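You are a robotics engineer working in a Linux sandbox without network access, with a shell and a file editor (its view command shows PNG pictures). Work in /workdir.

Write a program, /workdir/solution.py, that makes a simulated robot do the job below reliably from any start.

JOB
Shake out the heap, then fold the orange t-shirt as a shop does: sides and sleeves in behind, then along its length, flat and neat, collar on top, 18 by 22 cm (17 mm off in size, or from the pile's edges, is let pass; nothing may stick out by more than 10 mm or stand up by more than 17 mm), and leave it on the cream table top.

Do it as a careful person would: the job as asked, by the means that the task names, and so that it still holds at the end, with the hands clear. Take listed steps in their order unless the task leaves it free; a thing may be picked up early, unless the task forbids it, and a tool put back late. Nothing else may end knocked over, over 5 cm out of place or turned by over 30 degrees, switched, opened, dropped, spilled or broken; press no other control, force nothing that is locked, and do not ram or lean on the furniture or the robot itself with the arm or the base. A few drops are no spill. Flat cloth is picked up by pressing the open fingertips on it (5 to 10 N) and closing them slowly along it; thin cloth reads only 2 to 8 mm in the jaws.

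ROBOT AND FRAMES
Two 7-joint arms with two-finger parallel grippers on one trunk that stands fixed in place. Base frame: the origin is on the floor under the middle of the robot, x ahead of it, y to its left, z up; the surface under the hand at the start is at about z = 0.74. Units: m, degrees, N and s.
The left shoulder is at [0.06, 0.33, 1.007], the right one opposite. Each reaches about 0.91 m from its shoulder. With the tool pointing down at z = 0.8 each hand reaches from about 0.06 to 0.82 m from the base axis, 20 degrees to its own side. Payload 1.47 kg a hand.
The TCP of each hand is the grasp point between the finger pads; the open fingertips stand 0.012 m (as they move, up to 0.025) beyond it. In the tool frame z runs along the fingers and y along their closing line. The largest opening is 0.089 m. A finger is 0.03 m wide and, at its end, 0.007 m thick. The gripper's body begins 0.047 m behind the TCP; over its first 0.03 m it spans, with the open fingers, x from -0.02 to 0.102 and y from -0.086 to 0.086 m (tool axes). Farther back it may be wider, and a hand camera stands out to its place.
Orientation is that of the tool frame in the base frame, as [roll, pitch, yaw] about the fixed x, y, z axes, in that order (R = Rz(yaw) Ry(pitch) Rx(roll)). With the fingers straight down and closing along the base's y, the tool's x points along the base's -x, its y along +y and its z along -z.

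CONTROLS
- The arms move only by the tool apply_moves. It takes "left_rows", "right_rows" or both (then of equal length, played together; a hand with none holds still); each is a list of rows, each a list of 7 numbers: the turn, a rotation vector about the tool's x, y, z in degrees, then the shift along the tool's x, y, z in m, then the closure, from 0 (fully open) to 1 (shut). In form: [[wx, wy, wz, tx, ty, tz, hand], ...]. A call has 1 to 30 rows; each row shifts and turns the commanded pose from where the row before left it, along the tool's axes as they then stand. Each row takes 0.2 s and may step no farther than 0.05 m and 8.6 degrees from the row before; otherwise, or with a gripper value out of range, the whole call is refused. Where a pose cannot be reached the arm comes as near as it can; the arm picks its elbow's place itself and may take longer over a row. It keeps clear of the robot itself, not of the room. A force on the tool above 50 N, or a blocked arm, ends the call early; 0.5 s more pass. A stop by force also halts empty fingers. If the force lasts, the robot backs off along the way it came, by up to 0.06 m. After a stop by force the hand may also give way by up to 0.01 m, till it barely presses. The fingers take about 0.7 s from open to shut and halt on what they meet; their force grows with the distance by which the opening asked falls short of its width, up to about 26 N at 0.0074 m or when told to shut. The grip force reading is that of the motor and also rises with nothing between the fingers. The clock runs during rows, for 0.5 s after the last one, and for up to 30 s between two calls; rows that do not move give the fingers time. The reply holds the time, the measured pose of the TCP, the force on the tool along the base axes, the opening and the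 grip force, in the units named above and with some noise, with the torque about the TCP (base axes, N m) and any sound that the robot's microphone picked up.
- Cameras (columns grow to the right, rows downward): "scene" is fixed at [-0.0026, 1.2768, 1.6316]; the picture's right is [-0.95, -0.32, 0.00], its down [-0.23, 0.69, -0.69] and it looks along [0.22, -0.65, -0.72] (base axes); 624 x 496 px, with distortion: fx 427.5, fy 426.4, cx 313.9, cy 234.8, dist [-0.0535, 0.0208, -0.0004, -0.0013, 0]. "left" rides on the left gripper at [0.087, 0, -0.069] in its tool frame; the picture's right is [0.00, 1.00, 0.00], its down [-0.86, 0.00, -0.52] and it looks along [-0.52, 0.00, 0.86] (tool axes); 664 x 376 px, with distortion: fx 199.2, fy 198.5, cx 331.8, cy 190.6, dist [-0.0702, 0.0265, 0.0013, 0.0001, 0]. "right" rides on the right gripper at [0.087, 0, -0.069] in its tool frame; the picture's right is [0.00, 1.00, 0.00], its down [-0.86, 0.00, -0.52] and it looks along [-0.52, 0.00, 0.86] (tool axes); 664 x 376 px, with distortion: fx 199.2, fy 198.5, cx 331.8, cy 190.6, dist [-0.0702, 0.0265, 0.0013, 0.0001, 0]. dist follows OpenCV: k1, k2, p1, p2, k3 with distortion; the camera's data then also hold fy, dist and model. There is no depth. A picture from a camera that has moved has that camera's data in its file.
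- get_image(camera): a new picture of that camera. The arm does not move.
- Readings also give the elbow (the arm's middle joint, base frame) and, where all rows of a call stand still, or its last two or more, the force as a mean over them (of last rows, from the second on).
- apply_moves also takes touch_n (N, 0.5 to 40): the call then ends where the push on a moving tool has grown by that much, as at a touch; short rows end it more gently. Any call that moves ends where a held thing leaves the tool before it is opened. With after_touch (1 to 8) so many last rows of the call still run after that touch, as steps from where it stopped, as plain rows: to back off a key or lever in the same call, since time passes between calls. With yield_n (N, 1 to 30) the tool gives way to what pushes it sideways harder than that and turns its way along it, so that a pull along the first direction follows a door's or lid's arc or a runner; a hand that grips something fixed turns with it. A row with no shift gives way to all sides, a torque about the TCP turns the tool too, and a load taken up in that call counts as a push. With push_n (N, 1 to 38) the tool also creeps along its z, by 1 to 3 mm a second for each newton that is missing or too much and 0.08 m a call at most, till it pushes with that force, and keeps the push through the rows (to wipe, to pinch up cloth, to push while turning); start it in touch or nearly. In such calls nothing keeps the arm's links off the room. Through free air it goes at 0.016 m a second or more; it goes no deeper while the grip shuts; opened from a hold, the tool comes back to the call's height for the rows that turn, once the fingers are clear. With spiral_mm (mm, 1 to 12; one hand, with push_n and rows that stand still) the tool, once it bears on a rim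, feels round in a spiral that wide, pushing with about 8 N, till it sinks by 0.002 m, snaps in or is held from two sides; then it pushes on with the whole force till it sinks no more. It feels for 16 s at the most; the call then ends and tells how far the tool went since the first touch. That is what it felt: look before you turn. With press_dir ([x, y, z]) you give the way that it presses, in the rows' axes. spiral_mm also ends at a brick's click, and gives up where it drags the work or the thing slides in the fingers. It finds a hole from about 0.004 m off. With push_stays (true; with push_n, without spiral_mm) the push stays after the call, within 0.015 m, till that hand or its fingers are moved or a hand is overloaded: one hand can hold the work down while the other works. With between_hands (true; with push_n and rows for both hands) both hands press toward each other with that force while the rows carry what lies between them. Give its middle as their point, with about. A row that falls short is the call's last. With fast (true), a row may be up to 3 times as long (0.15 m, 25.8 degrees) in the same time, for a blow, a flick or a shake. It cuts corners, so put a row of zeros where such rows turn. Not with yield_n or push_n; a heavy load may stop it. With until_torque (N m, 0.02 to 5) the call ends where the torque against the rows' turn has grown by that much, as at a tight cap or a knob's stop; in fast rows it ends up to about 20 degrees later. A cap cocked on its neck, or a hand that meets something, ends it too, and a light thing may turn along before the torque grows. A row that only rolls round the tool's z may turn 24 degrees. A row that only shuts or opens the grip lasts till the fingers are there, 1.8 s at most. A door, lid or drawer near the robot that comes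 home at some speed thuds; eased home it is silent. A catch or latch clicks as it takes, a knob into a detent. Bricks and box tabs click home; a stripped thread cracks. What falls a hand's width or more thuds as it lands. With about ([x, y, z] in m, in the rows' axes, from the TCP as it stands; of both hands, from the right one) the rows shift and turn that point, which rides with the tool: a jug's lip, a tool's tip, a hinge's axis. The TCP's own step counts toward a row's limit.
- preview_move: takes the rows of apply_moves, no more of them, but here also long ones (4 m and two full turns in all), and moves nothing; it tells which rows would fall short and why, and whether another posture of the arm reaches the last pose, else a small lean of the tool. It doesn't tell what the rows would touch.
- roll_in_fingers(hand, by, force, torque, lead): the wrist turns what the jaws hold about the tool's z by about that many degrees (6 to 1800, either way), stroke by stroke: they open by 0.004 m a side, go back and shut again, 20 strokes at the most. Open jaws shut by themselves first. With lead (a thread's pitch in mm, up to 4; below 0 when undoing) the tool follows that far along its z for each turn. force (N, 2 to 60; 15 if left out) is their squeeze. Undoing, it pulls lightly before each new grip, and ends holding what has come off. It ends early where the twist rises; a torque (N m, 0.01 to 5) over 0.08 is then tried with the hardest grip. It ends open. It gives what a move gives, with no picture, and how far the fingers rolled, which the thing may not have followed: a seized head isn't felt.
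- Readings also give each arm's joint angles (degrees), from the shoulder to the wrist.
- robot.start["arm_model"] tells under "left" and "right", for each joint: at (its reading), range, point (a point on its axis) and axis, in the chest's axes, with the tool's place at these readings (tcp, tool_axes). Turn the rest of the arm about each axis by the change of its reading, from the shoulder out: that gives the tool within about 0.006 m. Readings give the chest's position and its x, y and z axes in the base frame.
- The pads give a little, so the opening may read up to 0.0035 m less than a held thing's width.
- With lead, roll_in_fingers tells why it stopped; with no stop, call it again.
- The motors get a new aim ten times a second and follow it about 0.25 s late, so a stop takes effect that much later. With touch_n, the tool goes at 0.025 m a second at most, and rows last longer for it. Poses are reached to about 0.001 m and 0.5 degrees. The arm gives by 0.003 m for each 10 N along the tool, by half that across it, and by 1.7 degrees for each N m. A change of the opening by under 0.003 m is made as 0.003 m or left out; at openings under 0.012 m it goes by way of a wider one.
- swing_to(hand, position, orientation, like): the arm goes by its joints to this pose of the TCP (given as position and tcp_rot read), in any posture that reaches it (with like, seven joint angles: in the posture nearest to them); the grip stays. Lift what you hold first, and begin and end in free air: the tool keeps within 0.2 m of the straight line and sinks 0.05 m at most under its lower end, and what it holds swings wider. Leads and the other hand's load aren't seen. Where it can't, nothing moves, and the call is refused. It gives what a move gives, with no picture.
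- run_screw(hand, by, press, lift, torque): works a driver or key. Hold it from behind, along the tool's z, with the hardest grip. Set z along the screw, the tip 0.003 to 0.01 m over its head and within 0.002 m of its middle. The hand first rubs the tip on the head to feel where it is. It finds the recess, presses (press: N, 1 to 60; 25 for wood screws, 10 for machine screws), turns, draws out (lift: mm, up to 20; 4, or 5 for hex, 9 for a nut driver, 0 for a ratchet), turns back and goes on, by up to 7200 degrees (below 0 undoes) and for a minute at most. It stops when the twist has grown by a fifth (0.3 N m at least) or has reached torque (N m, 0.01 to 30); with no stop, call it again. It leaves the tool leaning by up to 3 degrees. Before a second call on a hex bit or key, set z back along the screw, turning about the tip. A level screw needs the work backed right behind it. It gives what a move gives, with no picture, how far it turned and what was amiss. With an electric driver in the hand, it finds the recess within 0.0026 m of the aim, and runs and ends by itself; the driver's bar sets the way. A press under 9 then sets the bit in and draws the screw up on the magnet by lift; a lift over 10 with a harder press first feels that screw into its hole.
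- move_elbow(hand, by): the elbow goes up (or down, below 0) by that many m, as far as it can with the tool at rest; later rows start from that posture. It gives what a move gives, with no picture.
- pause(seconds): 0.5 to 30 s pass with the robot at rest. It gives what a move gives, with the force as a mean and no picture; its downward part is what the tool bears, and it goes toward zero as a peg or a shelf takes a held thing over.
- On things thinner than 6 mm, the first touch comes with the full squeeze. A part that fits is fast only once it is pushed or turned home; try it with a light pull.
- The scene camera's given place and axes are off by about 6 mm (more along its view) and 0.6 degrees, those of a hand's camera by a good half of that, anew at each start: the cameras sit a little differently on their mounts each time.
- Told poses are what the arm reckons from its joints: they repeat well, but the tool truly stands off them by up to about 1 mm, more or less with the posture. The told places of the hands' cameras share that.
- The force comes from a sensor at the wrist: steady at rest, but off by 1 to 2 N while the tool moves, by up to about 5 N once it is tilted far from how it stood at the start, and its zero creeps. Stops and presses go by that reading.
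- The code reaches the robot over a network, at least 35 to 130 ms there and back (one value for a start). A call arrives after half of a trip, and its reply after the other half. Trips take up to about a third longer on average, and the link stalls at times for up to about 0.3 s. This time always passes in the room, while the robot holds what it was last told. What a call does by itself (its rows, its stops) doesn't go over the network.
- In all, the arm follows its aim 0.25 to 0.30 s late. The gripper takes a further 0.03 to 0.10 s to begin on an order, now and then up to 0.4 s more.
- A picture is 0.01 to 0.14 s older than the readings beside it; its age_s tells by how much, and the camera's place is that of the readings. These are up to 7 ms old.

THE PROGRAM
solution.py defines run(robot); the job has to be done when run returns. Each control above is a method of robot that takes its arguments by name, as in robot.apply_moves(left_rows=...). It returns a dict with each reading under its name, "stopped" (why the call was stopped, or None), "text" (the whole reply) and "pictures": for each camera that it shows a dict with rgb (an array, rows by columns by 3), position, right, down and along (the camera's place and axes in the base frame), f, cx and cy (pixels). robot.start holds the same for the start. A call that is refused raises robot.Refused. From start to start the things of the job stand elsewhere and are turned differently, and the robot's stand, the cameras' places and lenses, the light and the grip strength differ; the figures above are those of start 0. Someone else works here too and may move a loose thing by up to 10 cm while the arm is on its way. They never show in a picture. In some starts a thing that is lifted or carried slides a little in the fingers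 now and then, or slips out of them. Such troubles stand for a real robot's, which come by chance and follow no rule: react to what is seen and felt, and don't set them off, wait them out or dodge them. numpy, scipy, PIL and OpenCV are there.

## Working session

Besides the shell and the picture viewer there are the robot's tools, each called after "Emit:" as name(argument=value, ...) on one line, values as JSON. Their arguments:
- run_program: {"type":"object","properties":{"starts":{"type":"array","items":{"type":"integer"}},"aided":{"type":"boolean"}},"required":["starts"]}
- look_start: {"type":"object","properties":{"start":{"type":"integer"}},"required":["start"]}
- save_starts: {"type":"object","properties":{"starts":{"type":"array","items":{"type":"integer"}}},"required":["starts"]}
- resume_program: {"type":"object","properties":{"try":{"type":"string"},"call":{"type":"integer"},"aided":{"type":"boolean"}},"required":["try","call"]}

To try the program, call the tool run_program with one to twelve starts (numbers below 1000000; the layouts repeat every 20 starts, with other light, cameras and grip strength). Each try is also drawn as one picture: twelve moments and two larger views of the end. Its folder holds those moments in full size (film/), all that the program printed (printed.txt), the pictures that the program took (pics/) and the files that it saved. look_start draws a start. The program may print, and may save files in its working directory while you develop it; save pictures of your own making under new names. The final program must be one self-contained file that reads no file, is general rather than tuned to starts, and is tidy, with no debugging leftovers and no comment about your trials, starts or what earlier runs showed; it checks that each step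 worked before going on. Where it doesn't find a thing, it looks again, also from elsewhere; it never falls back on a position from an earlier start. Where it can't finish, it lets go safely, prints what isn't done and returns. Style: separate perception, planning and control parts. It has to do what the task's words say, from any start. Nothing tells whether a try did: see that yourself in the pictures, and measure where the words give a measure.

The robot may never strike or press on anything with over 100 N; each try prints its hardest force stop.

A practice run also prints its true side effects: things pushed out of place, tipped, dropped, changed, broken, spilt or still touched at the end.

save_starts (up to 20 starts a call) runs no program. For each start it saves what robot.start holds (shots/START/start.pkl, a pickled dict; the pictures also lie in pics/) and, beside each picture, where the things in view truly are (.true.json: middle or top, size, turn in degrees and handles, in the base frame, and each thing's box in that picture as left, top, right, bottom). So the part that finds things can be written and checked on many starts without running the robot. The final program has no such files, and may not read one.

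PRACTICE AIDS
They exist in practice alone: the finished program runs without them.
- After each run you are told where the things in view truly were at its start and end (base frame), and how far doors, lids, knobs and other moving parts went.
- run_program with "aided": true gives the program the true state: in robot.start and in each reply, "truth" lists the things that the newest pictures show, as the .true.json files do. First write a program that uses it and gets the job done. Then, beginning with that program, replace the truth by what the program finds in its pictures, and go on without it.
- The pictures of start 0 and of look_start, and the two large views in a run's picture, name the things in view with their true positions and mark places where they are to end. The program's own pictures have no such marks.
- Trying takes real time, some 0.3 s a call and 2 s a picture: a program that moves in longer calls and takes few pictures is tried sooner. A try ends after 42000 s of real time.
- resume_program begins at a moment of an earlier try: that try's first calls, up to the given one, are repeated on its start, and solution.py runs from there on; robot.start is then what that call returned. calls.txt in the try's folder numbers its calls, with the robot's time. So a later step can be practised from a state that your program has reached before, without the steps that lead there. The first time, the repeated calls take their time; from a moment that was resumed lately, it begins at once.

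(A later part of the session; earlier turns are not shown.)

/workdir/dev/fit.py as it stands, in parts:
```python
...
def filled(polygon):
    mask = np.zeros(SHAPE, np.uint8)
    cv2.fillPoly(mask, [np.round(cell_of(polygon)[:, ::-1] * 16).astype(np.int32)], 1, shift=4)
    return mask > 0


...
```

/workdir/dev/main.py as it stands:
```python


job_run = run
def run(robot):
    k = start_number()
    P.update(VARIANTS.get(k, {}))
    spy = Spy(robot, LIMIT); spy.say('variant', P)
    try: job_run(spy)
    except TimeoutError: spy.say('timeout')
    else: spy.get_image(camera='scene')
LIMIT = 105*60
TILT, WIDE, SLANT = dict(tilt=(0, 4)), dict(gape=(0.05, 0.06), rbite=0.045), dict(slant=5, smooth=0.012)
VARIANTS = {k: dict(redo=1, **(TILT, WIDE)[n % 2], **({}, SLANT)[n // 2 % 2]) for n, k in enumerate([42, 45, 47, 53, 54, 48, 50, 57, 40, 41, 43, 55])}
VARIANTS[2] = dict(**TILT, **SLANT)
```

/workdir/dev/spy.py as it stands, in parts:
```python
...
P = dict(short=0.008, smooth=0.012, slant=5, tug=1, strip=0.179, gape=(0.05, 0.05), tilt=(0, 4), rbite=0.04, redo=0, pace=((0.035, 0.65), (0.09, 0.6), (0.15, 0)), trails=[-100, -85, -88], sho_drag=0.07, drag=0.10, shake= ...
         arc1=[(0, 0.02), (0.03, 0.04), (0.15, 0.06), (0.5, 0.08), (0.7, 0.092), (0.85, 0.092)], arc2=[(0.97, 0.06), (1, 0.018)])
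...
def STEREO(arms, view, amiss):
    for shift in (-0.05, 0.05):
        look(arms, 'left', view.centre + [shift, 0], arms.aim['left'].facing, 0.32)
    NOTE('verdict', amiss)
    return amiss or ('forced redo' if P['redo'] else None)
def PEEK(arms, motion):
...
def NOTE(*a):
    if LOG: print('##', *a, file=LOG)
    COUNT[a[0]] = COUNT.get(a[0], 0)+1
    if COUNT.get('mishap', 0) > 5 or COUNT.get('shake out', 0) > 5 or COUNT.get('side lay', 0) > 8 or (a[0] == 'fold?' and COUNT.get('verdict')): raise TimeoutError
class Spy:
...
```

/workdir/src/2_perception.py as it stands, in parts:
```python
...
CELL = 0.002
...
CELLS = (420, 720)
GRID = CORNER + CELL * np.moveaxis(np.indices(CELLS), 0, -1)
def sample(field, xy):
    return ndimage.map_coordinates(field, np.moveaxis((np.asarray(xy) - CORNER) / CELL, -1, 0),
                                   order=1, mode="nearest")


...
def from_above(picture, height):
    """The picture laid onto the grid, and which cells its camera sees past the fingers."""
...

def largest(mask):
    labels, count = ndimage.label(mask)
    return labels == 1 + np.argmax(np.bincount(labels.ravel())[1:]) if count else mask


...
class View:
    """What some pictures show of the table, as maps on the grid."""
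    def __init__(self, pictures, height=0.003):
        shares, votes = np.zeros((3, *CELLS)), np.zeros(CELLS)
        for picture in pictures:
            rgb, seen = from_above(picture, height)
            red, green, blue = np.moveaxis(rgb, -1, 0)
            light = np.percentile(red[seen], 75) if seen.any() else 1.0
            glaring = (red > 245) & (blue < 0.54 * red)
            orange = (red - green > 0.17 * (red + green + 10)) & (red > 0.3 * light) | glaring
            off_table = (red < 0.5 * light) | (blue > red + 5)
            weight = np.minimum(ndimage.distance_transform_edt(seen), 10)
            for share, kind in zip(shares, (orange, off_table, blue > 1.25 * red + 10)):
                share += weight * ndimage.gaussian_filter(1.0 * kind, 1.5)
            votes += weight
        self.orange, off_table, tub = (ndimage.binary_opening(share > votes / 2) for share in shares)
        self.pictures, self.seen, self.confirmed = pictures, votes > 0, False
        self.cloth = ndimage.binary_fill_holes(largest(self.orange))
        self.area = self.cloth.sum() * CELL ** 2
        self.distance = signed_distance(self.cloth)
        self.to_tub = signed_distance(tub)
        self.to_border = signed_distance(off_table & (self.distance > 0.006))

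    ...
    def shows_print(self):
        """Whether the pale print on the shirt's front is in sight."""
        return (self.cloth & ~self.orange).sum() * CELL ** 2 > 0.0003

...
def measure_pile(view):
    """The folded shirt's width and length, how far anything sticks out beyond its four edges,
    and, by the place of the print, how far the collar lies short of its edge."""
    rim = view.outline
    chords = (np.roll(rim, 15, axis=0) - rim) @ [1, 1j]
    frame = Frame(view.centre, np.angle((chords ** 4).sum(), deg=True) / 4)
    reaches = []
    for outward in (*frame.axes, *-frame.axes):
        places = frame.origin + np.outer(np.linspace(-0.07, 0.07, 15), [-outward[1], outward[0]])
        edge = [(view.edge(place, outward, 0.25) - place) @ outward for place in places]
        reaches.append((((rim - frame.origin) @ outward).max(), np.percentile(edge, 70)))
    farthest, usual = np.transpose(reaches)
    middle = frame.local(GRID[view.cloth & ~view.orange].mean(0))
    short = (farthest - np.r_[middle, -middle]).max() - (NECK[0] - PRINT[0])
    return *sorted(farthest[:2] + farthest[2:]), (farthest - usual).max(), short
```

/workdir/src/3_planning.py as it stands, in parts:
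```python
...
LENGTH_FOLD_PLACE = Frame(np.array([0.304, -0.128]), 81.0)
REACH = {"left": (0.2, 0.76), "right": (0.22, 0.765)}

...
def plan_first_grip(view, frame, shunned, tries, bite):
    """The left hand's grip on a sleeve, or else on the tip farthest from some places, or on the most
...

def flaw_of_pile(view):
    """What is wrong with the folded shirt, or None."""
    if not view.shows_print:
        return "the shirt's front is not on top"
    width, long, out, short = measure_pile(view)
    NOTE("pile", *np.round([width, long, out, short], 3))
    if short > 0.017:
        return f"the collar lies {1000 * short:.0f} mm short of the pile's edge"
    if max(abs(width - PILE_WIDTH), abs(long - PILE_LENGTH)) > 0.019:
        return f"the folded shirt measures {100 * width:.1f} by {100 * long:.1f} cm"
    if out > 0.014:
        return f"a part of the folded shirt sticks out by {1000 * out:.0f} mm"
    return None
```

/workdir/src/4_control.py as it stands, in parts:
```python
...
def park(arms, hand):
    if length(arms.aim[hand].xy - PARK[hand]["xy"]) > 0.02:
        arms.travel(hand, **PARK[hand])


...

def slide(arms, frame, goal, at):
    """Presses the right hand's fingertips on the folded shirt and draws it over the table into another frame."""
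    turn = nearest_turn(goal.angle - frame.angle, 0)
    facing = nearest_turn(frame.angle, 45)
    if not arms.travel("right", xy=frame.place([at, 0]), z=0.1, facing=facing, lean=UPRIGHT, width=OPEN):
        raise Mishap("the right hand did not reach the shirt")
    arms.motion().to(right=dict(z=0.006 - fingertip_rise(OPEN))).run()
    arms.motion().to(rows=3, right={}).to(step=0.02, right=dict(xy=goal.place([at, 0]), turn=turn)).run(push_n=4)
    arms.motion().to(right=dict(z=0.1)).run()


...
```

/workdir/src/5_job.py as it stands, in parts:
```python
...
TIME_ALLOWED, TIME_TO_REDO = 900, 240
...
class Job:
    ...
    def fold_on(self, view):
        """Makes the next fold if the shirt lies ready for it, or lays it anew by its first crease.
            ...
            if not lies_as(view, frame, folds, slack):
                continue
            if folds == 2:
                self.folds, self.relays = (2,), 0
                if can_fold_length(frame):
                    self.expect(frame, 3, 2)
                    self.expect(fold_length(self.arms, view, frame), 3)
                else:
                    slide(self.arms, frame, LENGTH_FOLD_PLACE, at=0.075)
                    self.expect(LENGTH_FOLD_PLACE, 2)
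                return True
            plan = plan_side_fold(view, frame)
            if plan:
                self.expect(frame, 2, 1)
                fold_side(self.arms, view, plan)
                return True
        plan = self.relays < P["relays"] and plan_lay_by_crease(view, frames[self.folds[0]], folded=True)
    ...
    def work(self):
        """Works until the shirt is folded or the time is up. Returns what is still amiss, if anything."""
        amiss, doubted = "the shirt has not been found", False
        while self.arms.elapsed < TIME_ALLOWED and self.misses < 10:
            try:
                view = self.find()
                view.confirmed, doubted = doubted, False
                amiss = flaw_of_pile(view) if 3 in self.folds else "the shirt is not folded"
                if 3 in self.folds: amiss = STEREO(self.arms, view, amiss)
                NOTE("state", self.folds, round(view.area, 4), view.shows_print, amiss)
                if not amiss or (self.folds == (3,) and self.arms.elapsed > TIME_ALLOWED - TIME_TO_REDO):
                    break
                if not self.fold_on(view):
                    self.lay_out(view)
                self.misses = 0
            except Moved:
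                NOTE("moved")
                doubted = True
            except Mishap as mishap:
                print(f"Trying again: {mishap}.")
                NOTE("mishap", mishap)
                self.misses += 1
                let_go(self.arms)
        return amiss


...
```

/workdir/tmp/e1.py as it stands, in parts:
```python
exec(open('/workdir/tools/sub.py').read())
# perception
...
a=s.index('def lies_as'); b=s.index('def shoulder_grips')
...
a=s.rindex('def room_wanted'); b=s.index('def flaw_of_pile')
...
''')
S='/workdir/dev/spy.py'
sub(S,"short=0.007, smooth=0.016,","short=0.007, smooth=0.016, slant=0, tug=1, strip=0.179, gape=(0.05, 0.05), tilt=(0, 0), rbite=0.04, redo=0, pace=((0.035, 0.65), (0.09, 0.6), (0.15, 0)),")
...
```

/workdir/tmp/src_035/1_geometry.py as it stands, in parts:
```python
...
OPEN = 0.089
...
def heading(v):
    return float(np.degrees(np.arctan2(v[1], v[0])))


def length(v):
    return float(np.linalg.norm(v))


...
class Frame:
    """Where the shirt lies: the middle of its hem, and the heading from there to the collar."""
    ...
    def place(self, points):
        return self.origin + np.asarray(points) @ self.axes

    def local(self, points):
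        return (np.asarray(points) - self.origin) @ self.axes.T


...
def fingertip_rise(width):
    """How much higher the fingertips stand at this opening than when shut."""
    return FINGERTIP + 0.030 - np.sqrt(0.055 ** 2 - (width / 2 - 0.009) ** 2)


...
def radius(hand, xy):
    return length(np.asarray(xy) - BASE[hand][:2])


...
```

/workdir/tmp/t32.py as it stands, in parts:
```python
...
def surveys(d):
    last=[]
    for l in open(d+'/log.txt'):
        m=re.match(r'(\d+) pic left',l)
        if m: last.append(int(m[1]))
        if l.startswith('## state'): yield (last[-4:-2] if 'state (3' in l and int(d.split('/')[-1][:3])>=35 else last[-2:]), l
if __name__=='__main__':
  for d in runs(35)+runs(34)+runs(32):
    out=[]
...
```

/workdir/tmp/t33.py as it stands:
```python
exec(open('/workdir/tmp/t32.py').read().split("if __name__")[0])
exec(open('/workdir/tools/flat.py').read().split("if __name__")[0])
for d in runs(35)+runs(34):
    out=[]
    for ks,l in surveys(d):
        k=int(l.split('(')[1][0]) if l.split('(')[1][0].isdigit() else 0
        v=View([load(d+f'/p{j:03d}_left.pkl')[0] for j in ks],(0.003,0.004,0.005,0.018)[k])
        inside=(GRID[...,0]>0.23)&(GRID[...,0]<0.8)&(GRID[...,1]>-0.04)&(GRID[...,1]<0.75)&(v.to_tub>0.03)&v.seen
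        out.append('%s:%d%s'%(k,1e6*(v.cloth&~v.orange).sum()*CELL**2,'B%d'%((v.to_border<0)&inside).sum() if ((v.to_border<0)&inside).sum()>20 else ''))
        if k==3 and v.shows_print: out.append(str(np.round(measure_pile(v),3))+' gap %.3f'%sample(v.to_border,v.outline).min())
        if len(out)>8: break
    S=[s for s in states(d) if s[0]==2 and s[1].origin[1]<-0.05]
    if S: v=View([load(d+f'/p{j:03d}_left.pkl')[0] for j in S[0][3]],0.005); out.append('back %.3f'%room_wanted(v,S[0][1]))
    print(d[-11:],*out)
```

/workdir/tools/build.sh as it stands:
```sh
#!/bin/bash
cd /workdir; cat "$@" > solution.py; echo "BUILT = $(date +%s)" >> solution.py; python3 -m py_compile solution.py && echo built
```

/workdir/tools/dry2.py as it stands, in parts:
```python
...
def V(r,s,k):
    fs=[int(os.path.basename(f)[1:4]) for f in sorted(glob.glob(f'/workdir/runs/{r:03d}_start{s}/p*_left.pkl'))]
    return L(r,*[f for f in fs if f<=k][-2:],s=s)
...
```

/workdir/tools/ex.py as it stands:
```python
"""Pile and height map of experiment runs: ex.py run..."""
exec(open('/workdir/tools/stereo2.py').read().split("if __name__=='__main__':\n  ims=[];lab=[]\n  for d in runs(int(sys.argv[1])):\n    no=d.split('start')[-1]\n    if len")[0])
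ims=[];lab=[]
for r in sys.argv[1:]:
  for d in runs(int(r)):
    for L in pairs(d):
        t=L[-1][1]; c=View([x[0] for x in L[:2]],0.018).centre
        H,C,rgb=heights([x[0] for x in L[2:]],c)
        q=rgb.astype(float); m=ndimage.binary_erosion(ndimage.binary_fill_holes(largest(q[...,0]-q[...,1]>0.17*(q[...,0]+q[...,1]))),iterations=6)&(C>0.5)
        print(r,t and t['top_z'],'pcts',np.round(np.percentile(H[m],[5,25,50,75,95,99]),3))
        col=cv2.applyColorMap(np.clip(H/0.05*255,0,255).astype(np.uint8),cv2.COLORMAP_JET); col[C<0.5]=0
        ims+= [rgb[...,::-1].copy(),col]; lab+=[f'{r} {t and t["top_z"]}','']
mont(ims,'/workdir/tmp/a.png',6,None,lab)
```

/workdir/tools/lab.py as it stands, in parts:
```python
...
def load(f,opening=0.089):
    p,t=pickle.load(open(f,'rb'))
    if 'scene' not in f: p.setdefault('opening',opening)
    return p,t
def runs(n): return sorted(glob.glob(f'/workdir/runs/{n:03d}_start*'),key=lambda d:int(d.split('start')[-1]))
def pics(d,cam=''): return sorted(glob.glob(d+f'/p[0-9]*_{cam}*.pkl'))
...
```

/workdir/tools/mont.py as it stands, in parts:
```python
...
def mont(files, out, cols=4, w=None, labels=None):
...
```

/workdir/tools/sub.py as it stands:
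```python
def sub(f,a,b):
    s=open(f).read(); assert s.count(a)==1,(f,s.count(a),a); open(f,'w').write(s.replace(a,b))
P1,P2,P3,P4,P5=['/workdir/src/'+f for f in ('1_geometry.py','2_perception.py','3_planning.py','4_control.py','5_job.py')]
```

```bash
cd /workdir && python3 - <<'E'
exec(open('tools/sub.py').read())
sub(P2,"(red < 0.5 * light)","(red < 0.45 * light)")
sub(P2,"np.percentile(edge, 70)","np.median(edge)")
E
python3 tmp/t33.py; cat > tmp/t30.py <<'E'
exec(open('/workdir/tools/lab.py').read())
ims=[]
for d,ks in (('035_start48',(55,57)),('035_start55',(34,36))):
    fs=[f for f in pics('/workdir/runs/'+d,'left') if ks[0]-3<int(f.split('/p')[-1][:3])<=ks[1]][-2:]
    L=[load(f)[0] for f in fs]
    v=View(L,0.003)
    m=np.zeros((*CELLS,3),np.uint8); m[v.cloth]=(0,100,255); m[v.cloth&~v.orange]=255
    ims.append(cv2.resize(m[20:240,170:440],(664,540),interpolation=cv2.INTER_NEAREST))
    for p in L:
        rgb,seen=from_above(p,0.003); ims.append(cv2.resize(np.uint8(rgb[20:240,170:440,::-1]),(664,540)))
mont(ims,'/workdir/tmp/a.png',3,None,['']*6)
E
python3 tmp/t30.py
```

```text
035_start40 0:0 0:1468 0:0 0:580 0:0 0:1056 1:0
035_start41 0:0 0:1568 0:0 0:1364 1:0 2:0 2:0 3:1540 [0.186 0.213 0.005 0.013] gap 0.015 back 0.000
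035_start42 0:0 0:0 0:2288 1:0 1:0 1:0 2:0 2:0 1:0 back 0.000
035_start43 0:0 0:0 0:788 1:0 2:0 2:0 3:1548 [0.18  0.211 0.004 0.009] gap 0.018 0:1008B50 back 0.005
035_start45 0:0 0:0 0:1028 1:0 2:0 2:0 3:1584 [0.181 0.219 0.007 0.016] gap 0.006 0:1304 back 0.100
035_start47 0:0 0:1020 0:0 0:720 1:0 2:0 2:0 3:1288 [0.176 0.212 0.006 0.011] gap 0.023 back 0.100
035_start48 0:0 0:0 0:56 1:0 2:0 2:0 0:0
035_start50 0:0 0:0 0:1360 1:0 2:0 2:0 3:1924 [0.181 0.214 0.004 0.014] gap 0.024 0:1568 back 0.005
035_start53 0:0 0:1760 0:0 0:1500 1:0 2:0 2:0 3:1864 [0.185 0.211 0.009 0.007] gap 0.017 back 0.000
035_start54 0:0 0:0 0:896 1:0 2:0 2:0 3:1208 [ 0.197  0.206  0.02  -0.007] gap 0.015 0:0B157 back 0.015
035_start55 0:0 0:436 0:0 0:764 0:0 0:1536
035_start57 0:0 0:0 0:1460 1:0 2:0 2:0 3:1540 [0.217 0.22  0.01  0.015] gap 0.006 0:60 back 0.055
034_start22 0:0 0:0 0:1804 1:0 2:0 2:0 3:2080 [0.2   0.211 0.007 0.008] gap 0.017 back 0.000
034_start24 0:0 0:3200 0:0 0:1668 1:0 2:0 2:0 3:2828 [ 0.184  0.208  0.007 -0.007] gap 0.007 back 0.055
034_start25 0:0B60 0:0 0:852 1:0 2:0 2:0 1:0 2:0 2:0 back 0.095
034_start27 0:0 0:1040 0:0 0:1084 1:0 2:0 1:0 2:0 2:0 back 0.100
034_start28 0:0 0:0 0:948 1:0 2:0 2:0 3:1300 [0.208 0.216 0.007 0.001] gap 0.013 back 0.000
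034_start29 0:0 0:0 0:660 1:0 2:0 2:0 3:1940 [0.186 0.213 0.008 0.014] gap 0.011 back 0.000
034_start30 0:0 0:0 0:1696 1:0 1:0 2:0 2:0 3:2128 [0.189 0.215 0.013 0.008] gap 0.015 back 0.000
034_start32 0:0 0:0 0:1040 1:0 1:0 2:0 2:0 3:1604 [0.182 0.206 0.005 0.004] gap 0.021 back 0.000
034_start33 0:0 0:1180 0:0 0:680 1:0 0:812 1:0 1:0 0:892
034_start34 0:0B92 0:0 0:836 1:0 2:0 2:0 3:1084 [0.19  0.211 0.005 0.007] gap 0.019 back 0.000
034_start36 0:0B78 0:0 0:1656 1:0 1:0 2:0 2:0 3:2628 [0.184 0.21  0.009 0.004] gap 0.023 back 0.010
034_start37 0:0B103 0:0 0:1236 1:0 2:0 2:0 3:1676 [0.196 0.216 0.006 0.009] gap 0.011 back 0.050
```

View /workdir/tmp/a.png

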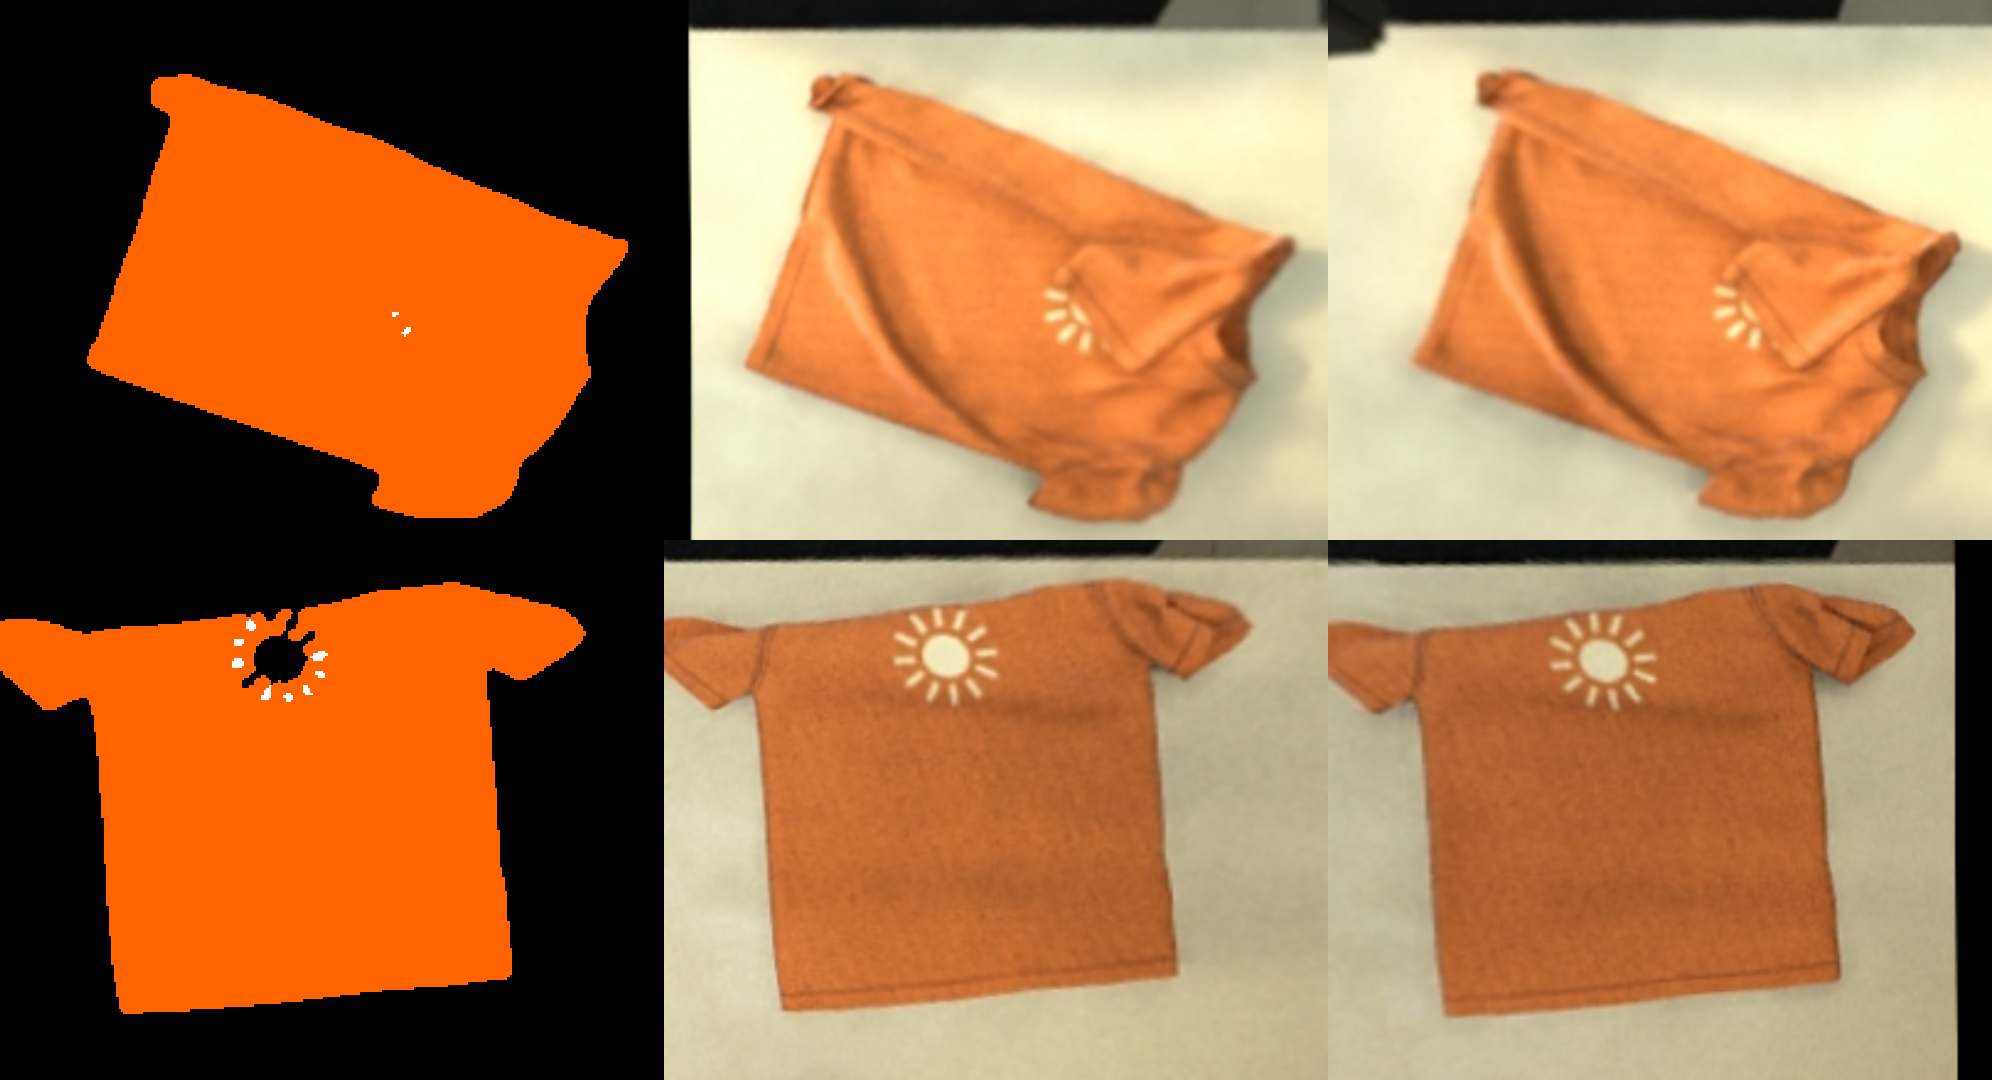

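```bash
cd /workdir && python3 - <<'E'
exec(open('tools/sub.py').read())
sub(P2,'''def largest(mask):
    labels, count = ndimage.label(mask)
    return labels == 1 + np.argmax(np.bincount(labels.ravel())[1:]) if count else mask
''','''def main_patch(mask):
    """The mask's largest patch, with its slits and holes filled."""
    labels, count = ndimage.label(mask)
    patch = labels == 1 + np.argmax(np.bincount(labels.ravel())[1:]) if count else mask
    return ndimage.binary_fill_holes(ndimage.binary_closing(patch, iterations=2))
''')
sub(P2,"shares, votes = np.zeros((3, *CELLS)), np.zeros(CELLS)","shares, votes, self.pale = np.zeros((3, *CELLS)), np.zeros(CELLS), np.zeros(CELLS)")
sub(P2,"""            votes += weight
""","""            votes += weight
            within = ndimage.binary_erosion(main_patch(orange & seen), iterations=3)
            self.pale += (within & seen & ~orange & (red > 0.7 * light)) / len(pictures)
""")
sub(P2,"ndimage.binary_fill_holes(largest(self.orange))","main_patch(self.orange)")
sub(P2,"return (self.cloth & ~self.orange).sum() * CELL ** 2 > 0.0003","return self.pale.sum() * CELL ** 2 > 0.00012")
sub(P2,"middle = frame.local(GRID[view.cloth & ~view.orange].mean(0))","middle = frame.local(np.tensordot(view.pale, GRID, 2) / view.pale.sum())")
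sub('tmp/t33.py',"1e6*(v.cloth&~v.orange).sum()","1e6*v.pale.sum()")
sub('tmp/t33.py',"runs(35)+runs(34)","runs(35)+runs(34)+runs(32)")
E
sed -i 's/ndimage.binary_fill_holes(largest(\(.*\))),iterations/main_patch(\1),iterations/' tools/stereo.py tools/stereo2.py tools/ex.py; grep -n main_patch tools/*.py | cut -c1-220; python3 tmp/t33.py
```

```text
tools/ex.py:9:        q=rgb.astype(float); m=ndimage.binary_erosion(main_patch(q[...,0]-q[...,1]>0.17*(q[...,0]+q[...,1])),iterations=6)&(C>0.5)
tools/stereo.py:24:    r=rgb.astype(float); m=ndimage.binary_erosion(main_patch(r[...,0]-r[...,1]>0.17*(r[...,0]+r[...,1])),iterations=6)&(C>0.5)
tools/stereo2.py:18:        r=rgb.astype(float); m=ndimage.binary_erosion(main_patch(r[...,0]-r[...,1]>0.17*(r[...,0]+r[...,1])),iterations=6)&(C>0.5)
035_start40 0:4 0:2314 0:0 0:1002 0:0 0:1836 1:0
035_start41 0:0 0:2158 0:0 0:1714 1:0 2:0 2:0 3:2196 [0.186 0.213 0.005 0.013] gap 0.015 back 0.000
035_start42 0:0 0:0 0:2584 1:0 1:0 1:0 2:0 2:0 1:0 back 0.000
035_start43 0:0 0:0 0:1218 1:0 2:0 2:0 3:2348 [0.18  0.211 0.004 0.009] gap 0.018 0:1460B50 back 0.005
035_start45 0:0 0:0 0:1608 1:0 2:0 2:0 3:2394 [0.181 0.219 0.007 0.014] gap 0.006 0:1932 back 0.100
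035_start47 0:0 0:1746 0:0 0:1072 1:0 2:0 2:0 3:2206 [0.176 0.212 0.006 0.01 ] gap 0.023 back 0.100
035_start48 0:0 0:0 0:306 1:0 2:0 2:0 0:0
035_start50 0:0 0:0 0:1938 1:0 2:0 2:0 3:2644 [0.181 0.214 0.004 0.015] gap 0.024 0:2026 back 0.005
035_start53 0:0 0:2140 0:0 0:1856 1:0 2:0 2:0 3:2368 [0.185 0.211 0.009 0.007] gap 0.017 back 0.000
035_start54 0:0 0:0 0:1276 1:0 2:0 2:0 3:2016 [ 0.197  0.206  0.02  -0.007] gap 0.015 0:132B157 back 0.015
035_start55 0:0 0:2532 0:0 0:1054 0:0 0:2098
035_start57 0:0 0:0 0:1802 1:0 2:0 2:0 3:2390 [0.217 0.22  0.01  0.012] gap 0.006 0:1428 back 0.055
034_start22 0:0 0:0 0:2274 1:0 2:0 2:0 3:2386 [0.2   0.211 0.007 0.008] gap 0.017 back 0.000
034_start24 0:0 0:3096 0:0 0:1728 1:0 2:0 2:0 3:2904 [ 0.184  0.208  0.007 -0.007] gap 0.007 back 0.055
034_start25 0:0B60 0:0 0:1364 1:0 2:0 2:0 1:0 2:0 2:0 back 0.095
034_start27 0:0 0:1806 0:0 0:1740 1:0 2:0 1:0 2:0 2:0 back 0.100
034_start28 0:0 0:0 0:1440 1:0 2:0 2:0 3:1920 [0.208 0.216 0.007 0.001] gap 0.013 back 0.000
034_start29 0:0 0:0 0:1020 1:0 2:0 2:0 3:2620 [0.186 0.213 0.008 0.014] gap 0.011 back 0.000
034_start30 0:0 0:0 0:1976 1:0 1:0 2:0 2:0 3:2330 [0.189 0.215 0.013 0.008] gap 0.015 back 0.000
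034_start32 0:0 0:0 0:1548 1:0 1:0 2:0 2:0 3:2516 [0.182 0.206 0.005 0.004] gap 0.021 back 0.000
034_start33 0:0 0:1654 0:0 0:1018 1:0 0:1110 1:0 1:0 0:1302
034_start34 0:0B92 0:0 0:1288 1:0 2:0 2:0 3:1738 [0.19  0.211 0.005 0.007] gap 0.019 back 0.000
034_start36 0:0B78 0:0 0:2048 1:0 1:0 2:0 2:0 3:2896 [0.184 0.21  0.009 0.004] gap 0.023 back 0.010
034_start37 0:0B103 0:0 0:1628 1:0 2:0 2:0 3:2482 [0.196 0.216 0.006 0.009] gap 0.011 back 0.050
/032_start0 0:0 0:1300 0:0 0:1820 1:0
/032_start1 0:0 0:0 0:2196 1:0 2:0 2:0 back 0.000
/032_start2 0:0 0:0 0:2072 1:0 1:0
/032_start3 0:0 0:2198 0:0 0:1448 1:0
/032_start4 0:0 0:2356 0:0 0:1610 1:0
/032_start5 0:0B66 0:0 0:2002 1:0 1:0
/032_start7 0:0 0:2192 0:0 0:1762 1:0
/032_start8 0:0 0:0 0:1766 1:0 1:0
032_start10 0:0 0:0 0:1548 1:0 1:0 2:0
032_start11 0:0 0:2758 0:0 0:1686 1:0
032_start14 0:0 0:0 0:2148
032_start15 0:10 0:2070 0:0 0:2048 1:0
```

```bash
cd /workdir && python3 - <<'E'
exec(open('tools/sub.py').read())
sub(P3,'''REACH = {''','''PILE_PLACE = np.array([0.37, 0.07])
REACH = {''')
sub(P3,'''def flaw_of_pile(view):''','''def lies_at_edge(view):
    return sample(view.to_border, view.outline).min() < P["margin"] and length(view.centre - PILE_PLACE) > 0.03


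def flaw_of_pile(view):''')
sub(P4,"def slide(arms, frame, goal, at):","def slide(arms, frame, goal, at, thickness):")
sub(P4,"dict(z=0.006 - fingertip_rise(OPEN))","dict(z=thickness - fingertip_rise(OPEN))")
sub(P5,"LENGTH_FOLD_PLACE, at=0.075)","LENGTH_FOLD_PLACE, at=0.075, thickness=0.006)")
sub(P5,"""                if not amiss or (self.folds == (3,) and self.arms.elapsed > TIME_ALLOWED - TIME_TO_REDO):
                    break
                if not self.fold_on(view):
""","""                if not amiss and lies_at_edge(view):
                    NOTE("draw in")
                    amiss = "the folded shirt lies at the table's edge"
                    slide(self.arms, Frame(view.centre, self.angle), Frame(PILE_PLACE, self.angle), at=0, thickness=0.013)
                    self.centre = PILE_PLACE
                elif not amiss or (self.folds == (3,) and self.arms.elapsed > TIME_ALLOWED - TIME_TO_REDO):
                    break
                elif not self.fold_on(view):
""")
sub('dev/spy.py',"redo=0,","redo=0, margin=0.012,")
sub('dev/spy.py',"""    return amiss or ('forced redo' if P['redo'] else None)""","""    if P['redo'] and not amiss: P['redo'] = 0; return 'forced redo'
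    return amiss""")
sub('dev/spy.py',"""COUNT.get('shake out', 0) > 5 or COUNT.get('side lay', 0) > 8 or (a[0] == 'fold?' and COUNT.get('verdict'))""","""COUNT.get('shake out', 0) > 6 or COUNT.get('side lay', 0) > 9""")
s=open('dev/main.py').read().split('LIMIT = ')[0]
s+='''LIMIT = 135*60
VARIANTS = {k: dict(redo=1) for k in (61, 63, 66, 69)}
VARIANTS.update({k: dict(margin=0.05) for k in (60, 62, 64, 65, 71, 78, 2)})
'''
open('dev/main.py','w').write(s)
E
tools/build.sh src/[1-5]_*.py dev/spy.py dev/main.py; cat tools/dry2.py; BACK=0.11 timeout 500 python3 tools/dry2.py ik 2>&1 | tail -40
```

```text
built
"""Dry run of the whole job with canned pictures."""
import sys, os, pickle, glob, numpy as np
sys.path[:0]=['/workdir','/workdir/tools']
from fake import Fake
D='/workdir/tmp/001_start2'; os.makedirs(D,exist_ok=True); os.chdir(D)
import solution as S
def L(r,*n,s=2): return [dict(pickle.load(open(glob.glob(f'/workdir/runs/{r:03d}_start{s}/p{k:03d}_*.pkl')[0],'rb'))[0],opening=0.089) for k in n]
P6=sorted(glob.glob('/workdir/runs/006_start2/p*_left.pkl')); n=[int(os.path.basename(f)[1:4]) for f in P6]
tr=[int(os.path.basename(f)[1:4]) for f in sorted(glob.glob('/workdir/runs/006_start2/p*_right.pkl'))]
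def V(r,s,k):
    fs=[int(os.path.basename(f)[1:4]) for f in sorted(glob.glob(f'/workdir/runs/{r:03d}_start{s}/p*_left.pkl'))]
    return L(r,*[f for f in fs if f<=k][-2:],s=s)
def T(ps,a,b):
    from scipy.spatial.transform import Rotation as R
    r=R.from_euler('z',b.angle-a.angle,degrees=True)
    return [dict(p,position=r.apply(np.array(p['position'])-[*a.origin,0])+[*b.origin,0],**{k:r.apply(p[k]) for k in ('right','down','along')}) for p in ps]
strip=V(29,5,164); f=S.fit_shape(S.View(strip,0.005),S.SHAPES[2],75)[0]
seq=[L(6,*n[:2]),V(29,2,42),V(29,2,58),V(29,5,106),V(29,5,140),V(29,5,155),T(strip,f,S.LENGTH_FOLD_PLACE),V(29,5,181)]
S.room_wanted=lambda *a: float(os.environ.get('BACK',0))
sv,lk=S.survey,S.look
def survey(a,c,h): sv(a,c,h); return seq.pop(0)
def look(a,hand,*r): p=lk(a,hand,*r); return L(6,tr[0])[0] if hand=='right' else p
S.survey,S.look=survey,look; S.View.agrees_with=lambda *a,**k:True; S.View.whole=True
S.run(Fake(2,ik=len(sys.argv)>1)); print(open('log.txt').read())
102 apply 3r 0/1.2 t143.8 r[0.316,-0.054,0.864] F0.0 w89.0 q[42,-9,5,145,1,44,-35] e[0.1,-0.3,1.3]  
103 apply 3r 0/1.2 t145.0 r[0.3,-0.25,1.064] F0.0 w89.0 q[22,-45,-3,138,-2,87,-9] e[0.1,-0.3,1.3]  
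104 apply 2r 0/1.0 t146.0 l[0.338,0.11,1.084] F0.0 w89.0 q[75,-35,-30,126,-11,77,-40] e[0.06,0.33,1.3]  
105 pic left [[0.663, 0.384, 0.741], [0.591, 0.375, 0.741], [0.534, 0.477, 0.741], [0.639, 0.302, 0.741]] [0.5, 0.401, 0.745] 0.851 0.2
106 apply 9r 1/2.4 t148.4 l[0.338,0.062,1.084] F0.0 w89.0 q[12,-14,31,109,0,90,132] e[0.06,0.33,1.3]  
107 pic left [[0.663, 0.384, 0.741], [0.591, 0.375, 0.741], [0.534, 0.477, 0.741], [0.639, 0.302, 0.741]] [0.5, 0.401, 0.745] 0.851 0.2
## state (2,) 0.0768 False the shirt is not folded
## fold? 2 Frame(origin=array([ 0.30407043, -0.12831315]), angle=81.09691112934513) 1.3 True hem5 collar9 fold+5 fold-5 exc9
## back 0.11
108 apply 13r 1/3.2 t151.6 l[0.288,0.277,0.885] F0.0 w50.0 q[64,-66,-49,164,-45,76,-115] e[0.06,0.33,1.3]  
109 apply 5r 0/1.6 t153.2 r[0.439,0.273,0.884] F0.0 w50.0 q[54,51,8,56,-6,67,70] e[0.1,-0.3,1.3]  
110 pic left [[0.663, 0.384, 0.741], [0.591, 0.375, 0.741], [0.534, 0.477, 0.741], [0.639, 0.302, 0.741]] [0.5, 0.401, 0.745] 0.851 0.2
111 pic right [[0.663, 0.384, 0.741], [0.591, 0.375, 0.741], [0.534, 0.477, 0.741], [0.639, 0.302, 0.741]] [0.5, 0.401, 0.745] 0.851 0.2
112 apply 3r 0/1.2 t154.4 l[0.288,0.277,0.767] F0.0 w50.0 q[72,-51,-80,170,-72,53,-107] e[0.06,0.33,1.3] r[0.439,0.274,0.767] F0.0 w50.0 q[55,62,6,57,-8,58,71] e[0.1,-0.3,1.3]  
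113 apply 8r 0/2.2 t156.6 l[0.294,0.253,0.767] F0.0 w4.0 q[81,-48,-81,168,-71,51,-102] e[0.06,0.33,1.3] r[0.435,0.25,0.767] F0.0 w4.0 q[54,55,6,69,-8,53,71] e[0.1,-0.3,1.3]  
114 apply 17r 1/4.0 t160.6 l[0.269,0.1,0.856] F0.0 w4.0 q[110,-46,-62,156,-52,59,-116] e[0.06,0.33,1.3] r[0.409,0.068,0.856] F0.0 w4.0 q[38,20,10,110,-1,52,58] e[0.1,-0.3,1.3]  
115 pic left [[0.663, 0.384, 0.741], [0.591, 0.375, 0.741], [0.534, 0.477, 0.741], [0.639, 0.302, 0.741]] [0.5, 0.401, 0.745] 0.851 0.2
116 pic right [[0.663, 0.384, 0.741], [0.591, 0.375, 0.741], [0.534, 0.477, 0.741], [0.639, 0.302, 0.741]] [0.5, 0.401, 0.745] 0.851 0.2
## hem left [-0.  0.]
## hem right [-0.  0.]
117 apply 3r 0/1.2 t161.8 l[0.261,0.054,0.782] F0.0 w4.0 q[135,-17,-86,155,-43,30,-124] e[0.06,0.33,1.3] r[0.401,0.016,0.782] F0.0 w4.0 q[35,21,10,122,0,39,53] e[0.1,-0.3,1.3]  
118 apply 7r 0/2.0 t163.8 l[0.26,0.046,0.865] F0.0 w30.0 q[116,-31,-60,150,-40,51,-125] e[0.06,0.33,1.3] r[0.4,0.008,0.865] F0.0 w30.0 q[34,11,10,121,2,51,52] e[0.1,-0.3,1.3]  
119 pic left [[0.663, 0.384, 0.741], [0.591, 0.375, 0.741], [0.534, 0.477, 0.741], [0.639, 0.302, 0.741]] [0.5, 0.401, 0.745] 0.851 0.2
120 pic right [[0.663, 0.384, 0.741], [0.591, 0.375, 0.741], [0.534, 0.477, 0.741], [0.639, 0.302, 0.741]] [0.5, 0.401, 0.745] 0.851 0.2
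121 apply 16r 2/3.8 t167.6 l[0.26,0.046,0.86] F0.0 w84.0 q[103,-27,-51,155,-32,40,-111] e[0.06,0.33,1.3] r[0.4,0.008,0.86] F0.0 w84.0 q[36,14,9,117,-2,56,55] e[0.1,-0.3,1.3]  
122 apply 3r 0/1.2 t168.8 r[0.3,-0.25,1.064] F0.0 w89.0 q[35,-46,-11,138,-8,88,-2] e[0.1,-0.3,1.3]  
123 apply 5r 0/1.6 t170.4 l[0.338,0.113,0.974] F0.0 w89.0 q[75,-35,-36,143,-14,60,-41] e[0.06,0.33,1.3]  
124 pic left [[0.663, 0.384, 0.741], [0.591, 0.375, 0.741], [0.534, 0.477, 0.741], [0.639, 0.302, 0.741]] [0.5, 0.401, 0.745] 0.851 0.2
125 apply 9r 1/2.4 t172.8 l[0.338,0.065,0.974] F0.0 w89.0 q[0,-15,44,126,3,72,131] e[0.06,0.33,1.3]  
126 pic left [[0.663, 0.384, 0.741], [0.591, 0.375, 0.741], [0.534, 0.477, 0.741], [0.639, 0.302, 0.741]] [0.5, 0.401, 0.745] 0.851 0.2
## pile 0.191 0.215 0.009 -0.007
127 apply 1r 0/0.8 t173.6 l[0.306,0.02,0.974] F0.0 w89.0 q[2,-12,50,123,3,73,139] e[0.06,0.33,1.3]  
128 pic left [[0.663, 0.384, 0.741], [0.591, 0.375, 0.741], [0.534, 0.477, 0.741], [0.639, 0.302, 0.741]] [0.5, 0.401, 0.745] 0.851 0.2
129 apply 1r 0/0.8 t174.4 l[0.406,0.02,0.974] F0.0 w89.0 q[2,6,45,110,-12,74,141] e[0.06,0.33,1.3]  
130 pic left [[0.663, 0.384, 0.741], [0.591, 0.375, 0.741], [0.534, 0.477, 0.741], [0.639, 0.302, 0.741]] [0.5, 0.401, 0.745] 0.851 0.2
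## verdict None
## state (3,) 0.0376 True None
131 apply 6r 0/1.8 t176.2 l[0.35,0.72,1.064] F0.0 w89.0 q[-26,2,-28,99,1,79,6] e[0.06,0.33,1.3]  
132 pic scene [[0.663, 0.384, 0.741], [0.591, 0.375, 0.741], [0.534, 0.477, 0.741], [0.639, 0.302, 0.741]] [0.5, 0.401, 0.745] 0.851 0.2
```

```bash
cd /workdir && python3 - <<'E'
exec(open('tools/sub.py').read())
sub(P5,"""                    slide(self.arms, Frame(view.centre""","""                    park(self.arms, "left")
                    slide(self.arms, Frame(view.centre""")
sub('tools/dry2.py',",V(29,5,181)]",",V(35,41,138),V(29,5,181)]")
E
tools/build.sh src/[1-5]_*.py dev/spy.py dev/main.py; timeout 500 python3 tools/dry2.py ik 2>&1 | grep -v ' pic ' | tail -22 | cut -c1-150
cat > tmp/t34.py <<'E'
exec(open('/workdir/tmp/t32.py').read().split("if __name__")[0])
for d in runs(35):
    for ks,l in surveys(d):
        if 'state (3' in l:
            v=View([load(d+f'/p{j:03d}_left.pkl')[0] for j in ks],0.018); f=Frame(v.centre,81)
            g=plan_first_grip(v,None,[f.place([0.1,-0.03])],0,0.02); print(d[-7:],np.round(f.local(g.edge),3),round(heading(g.inward)-81),round(g.facing),round(radius('left',g.point),3))
E
python3 tmp/t34.py
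```

```text
built
125 apply 9r 0/2.4 t171.6 l[0.321,-0.044,0.974] F0.0 w89.0 q[91,5,-35,110,-3,74,148] e[0.06,0.33,1.3]  
## pile 0.186 0.213 0.005 0.013
127 apply 1r 0/0.8 t172.4 l[0.272,-0.038,0.974] F0.0 w89.0 q[94,-2,-31,116,-6,74,155] e[0.06,0.33,1.3]  
129 apply 1r 0/0.8 t173.2 l[0.372,-0.038,0.974] F0.0 w89.0 q[85,10,-35,104,-1,75,140] e[0.06,0.33,1.3]  
## verdict None
## state (3,) 0.0374 True None
## draw in
131 apply 7r 1/2.0 t175.2 l[0.35,0.72,1.064] F0.0 w89.0 q[56,-50,-73,96,-48,99,42] e[0.06,0.33,1.3]  
132 apply 3r 0/1.2 t176.4 r[0.322,-0.014,0.864] F0.0 w89.0 q[53,-2,-2,138,0,44,-31] e[0.1,-0.3,1.3]  
133 apply 3r 0/1.2 t177.6 r[0.322,-0.014,0.765] F0.0 w89.0 q[50,12,0,142,0,27,-30] e[0.1,-0.3,1.3]  
134 apply 8r 0/2.2 t179.8 r[0.37,0.07,0.765] F0.0 w89.0 q[51,25,1,120,-1,34,-28] e[0.1,-0.3,1.3]  
135 apply 3r 0/1.2 t181.0 r[0.37,0.07,0.864] F0.0 w89.0 q[51,14,2,117,0,49,-28] e[0.1,-0.3,1.3]  
136 apply 4r 0/1.4 t182.4 r[0.3,-0.25,1.064] F0.0 w89.0 q[30,-45,-7,138,-5,87,-5] e[0.1,-0.3,1.3]  
137 apply 6r 1/1.8 t184.2 l[0.37,0.046,0.974] F0.0 w89.0 q[67,-4,-20,119,-9,72,140] e[0.06,0.33,1.3]  
139 apply 9r 0/2.4 t186.6 l[0.37,0.094,0.974] F0.0 w89.0 q[90,-33,-50,137,-20,60,-38] e[0.06,0.33,1.3]  
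## pile 0.191 0.215 0.009 -0.007
141 apply 1r 0/0.8 t187.4 l[0.306,0.068,0.974] F0.0 w89.0 q[89,-37,-41,143,-20,60,-28] e[0.06,0.33,1.3]  
143 apply 1r 0/0.8 t188.2 l[0.406,0.068,0.974] F0.0 w89.0 q[95,-21,-56,129,-12,57,-45] e[0.06,0.33,1.3]  
## verdict None
## state (3,) 0.0376 True None
145 apply 8r 1/2.2 t190.4 l[0.35,0.72,1.064] F0.0 w89.0 q[48,-24,-86,98,-24,84,25] e[0.06,0.33,1.3]  

start41 [-0.098  0.089] -47 -56 0.45
start43 [-0.092  0.089] -49 -58 0.45
start45 [-0.094  0.094] -52 -61 0.406
start47 [-0.092  0.088] -48 -57 0.369
start50 [-0.097  0.08 ] -44 -53 0.449
start53 [-0.094  0.08 ] -43 -52 0.451
start54 [-0.097  0.067] -42 -51 0.472
start57 [-0.098  0.091] -39 -48 0.426
```

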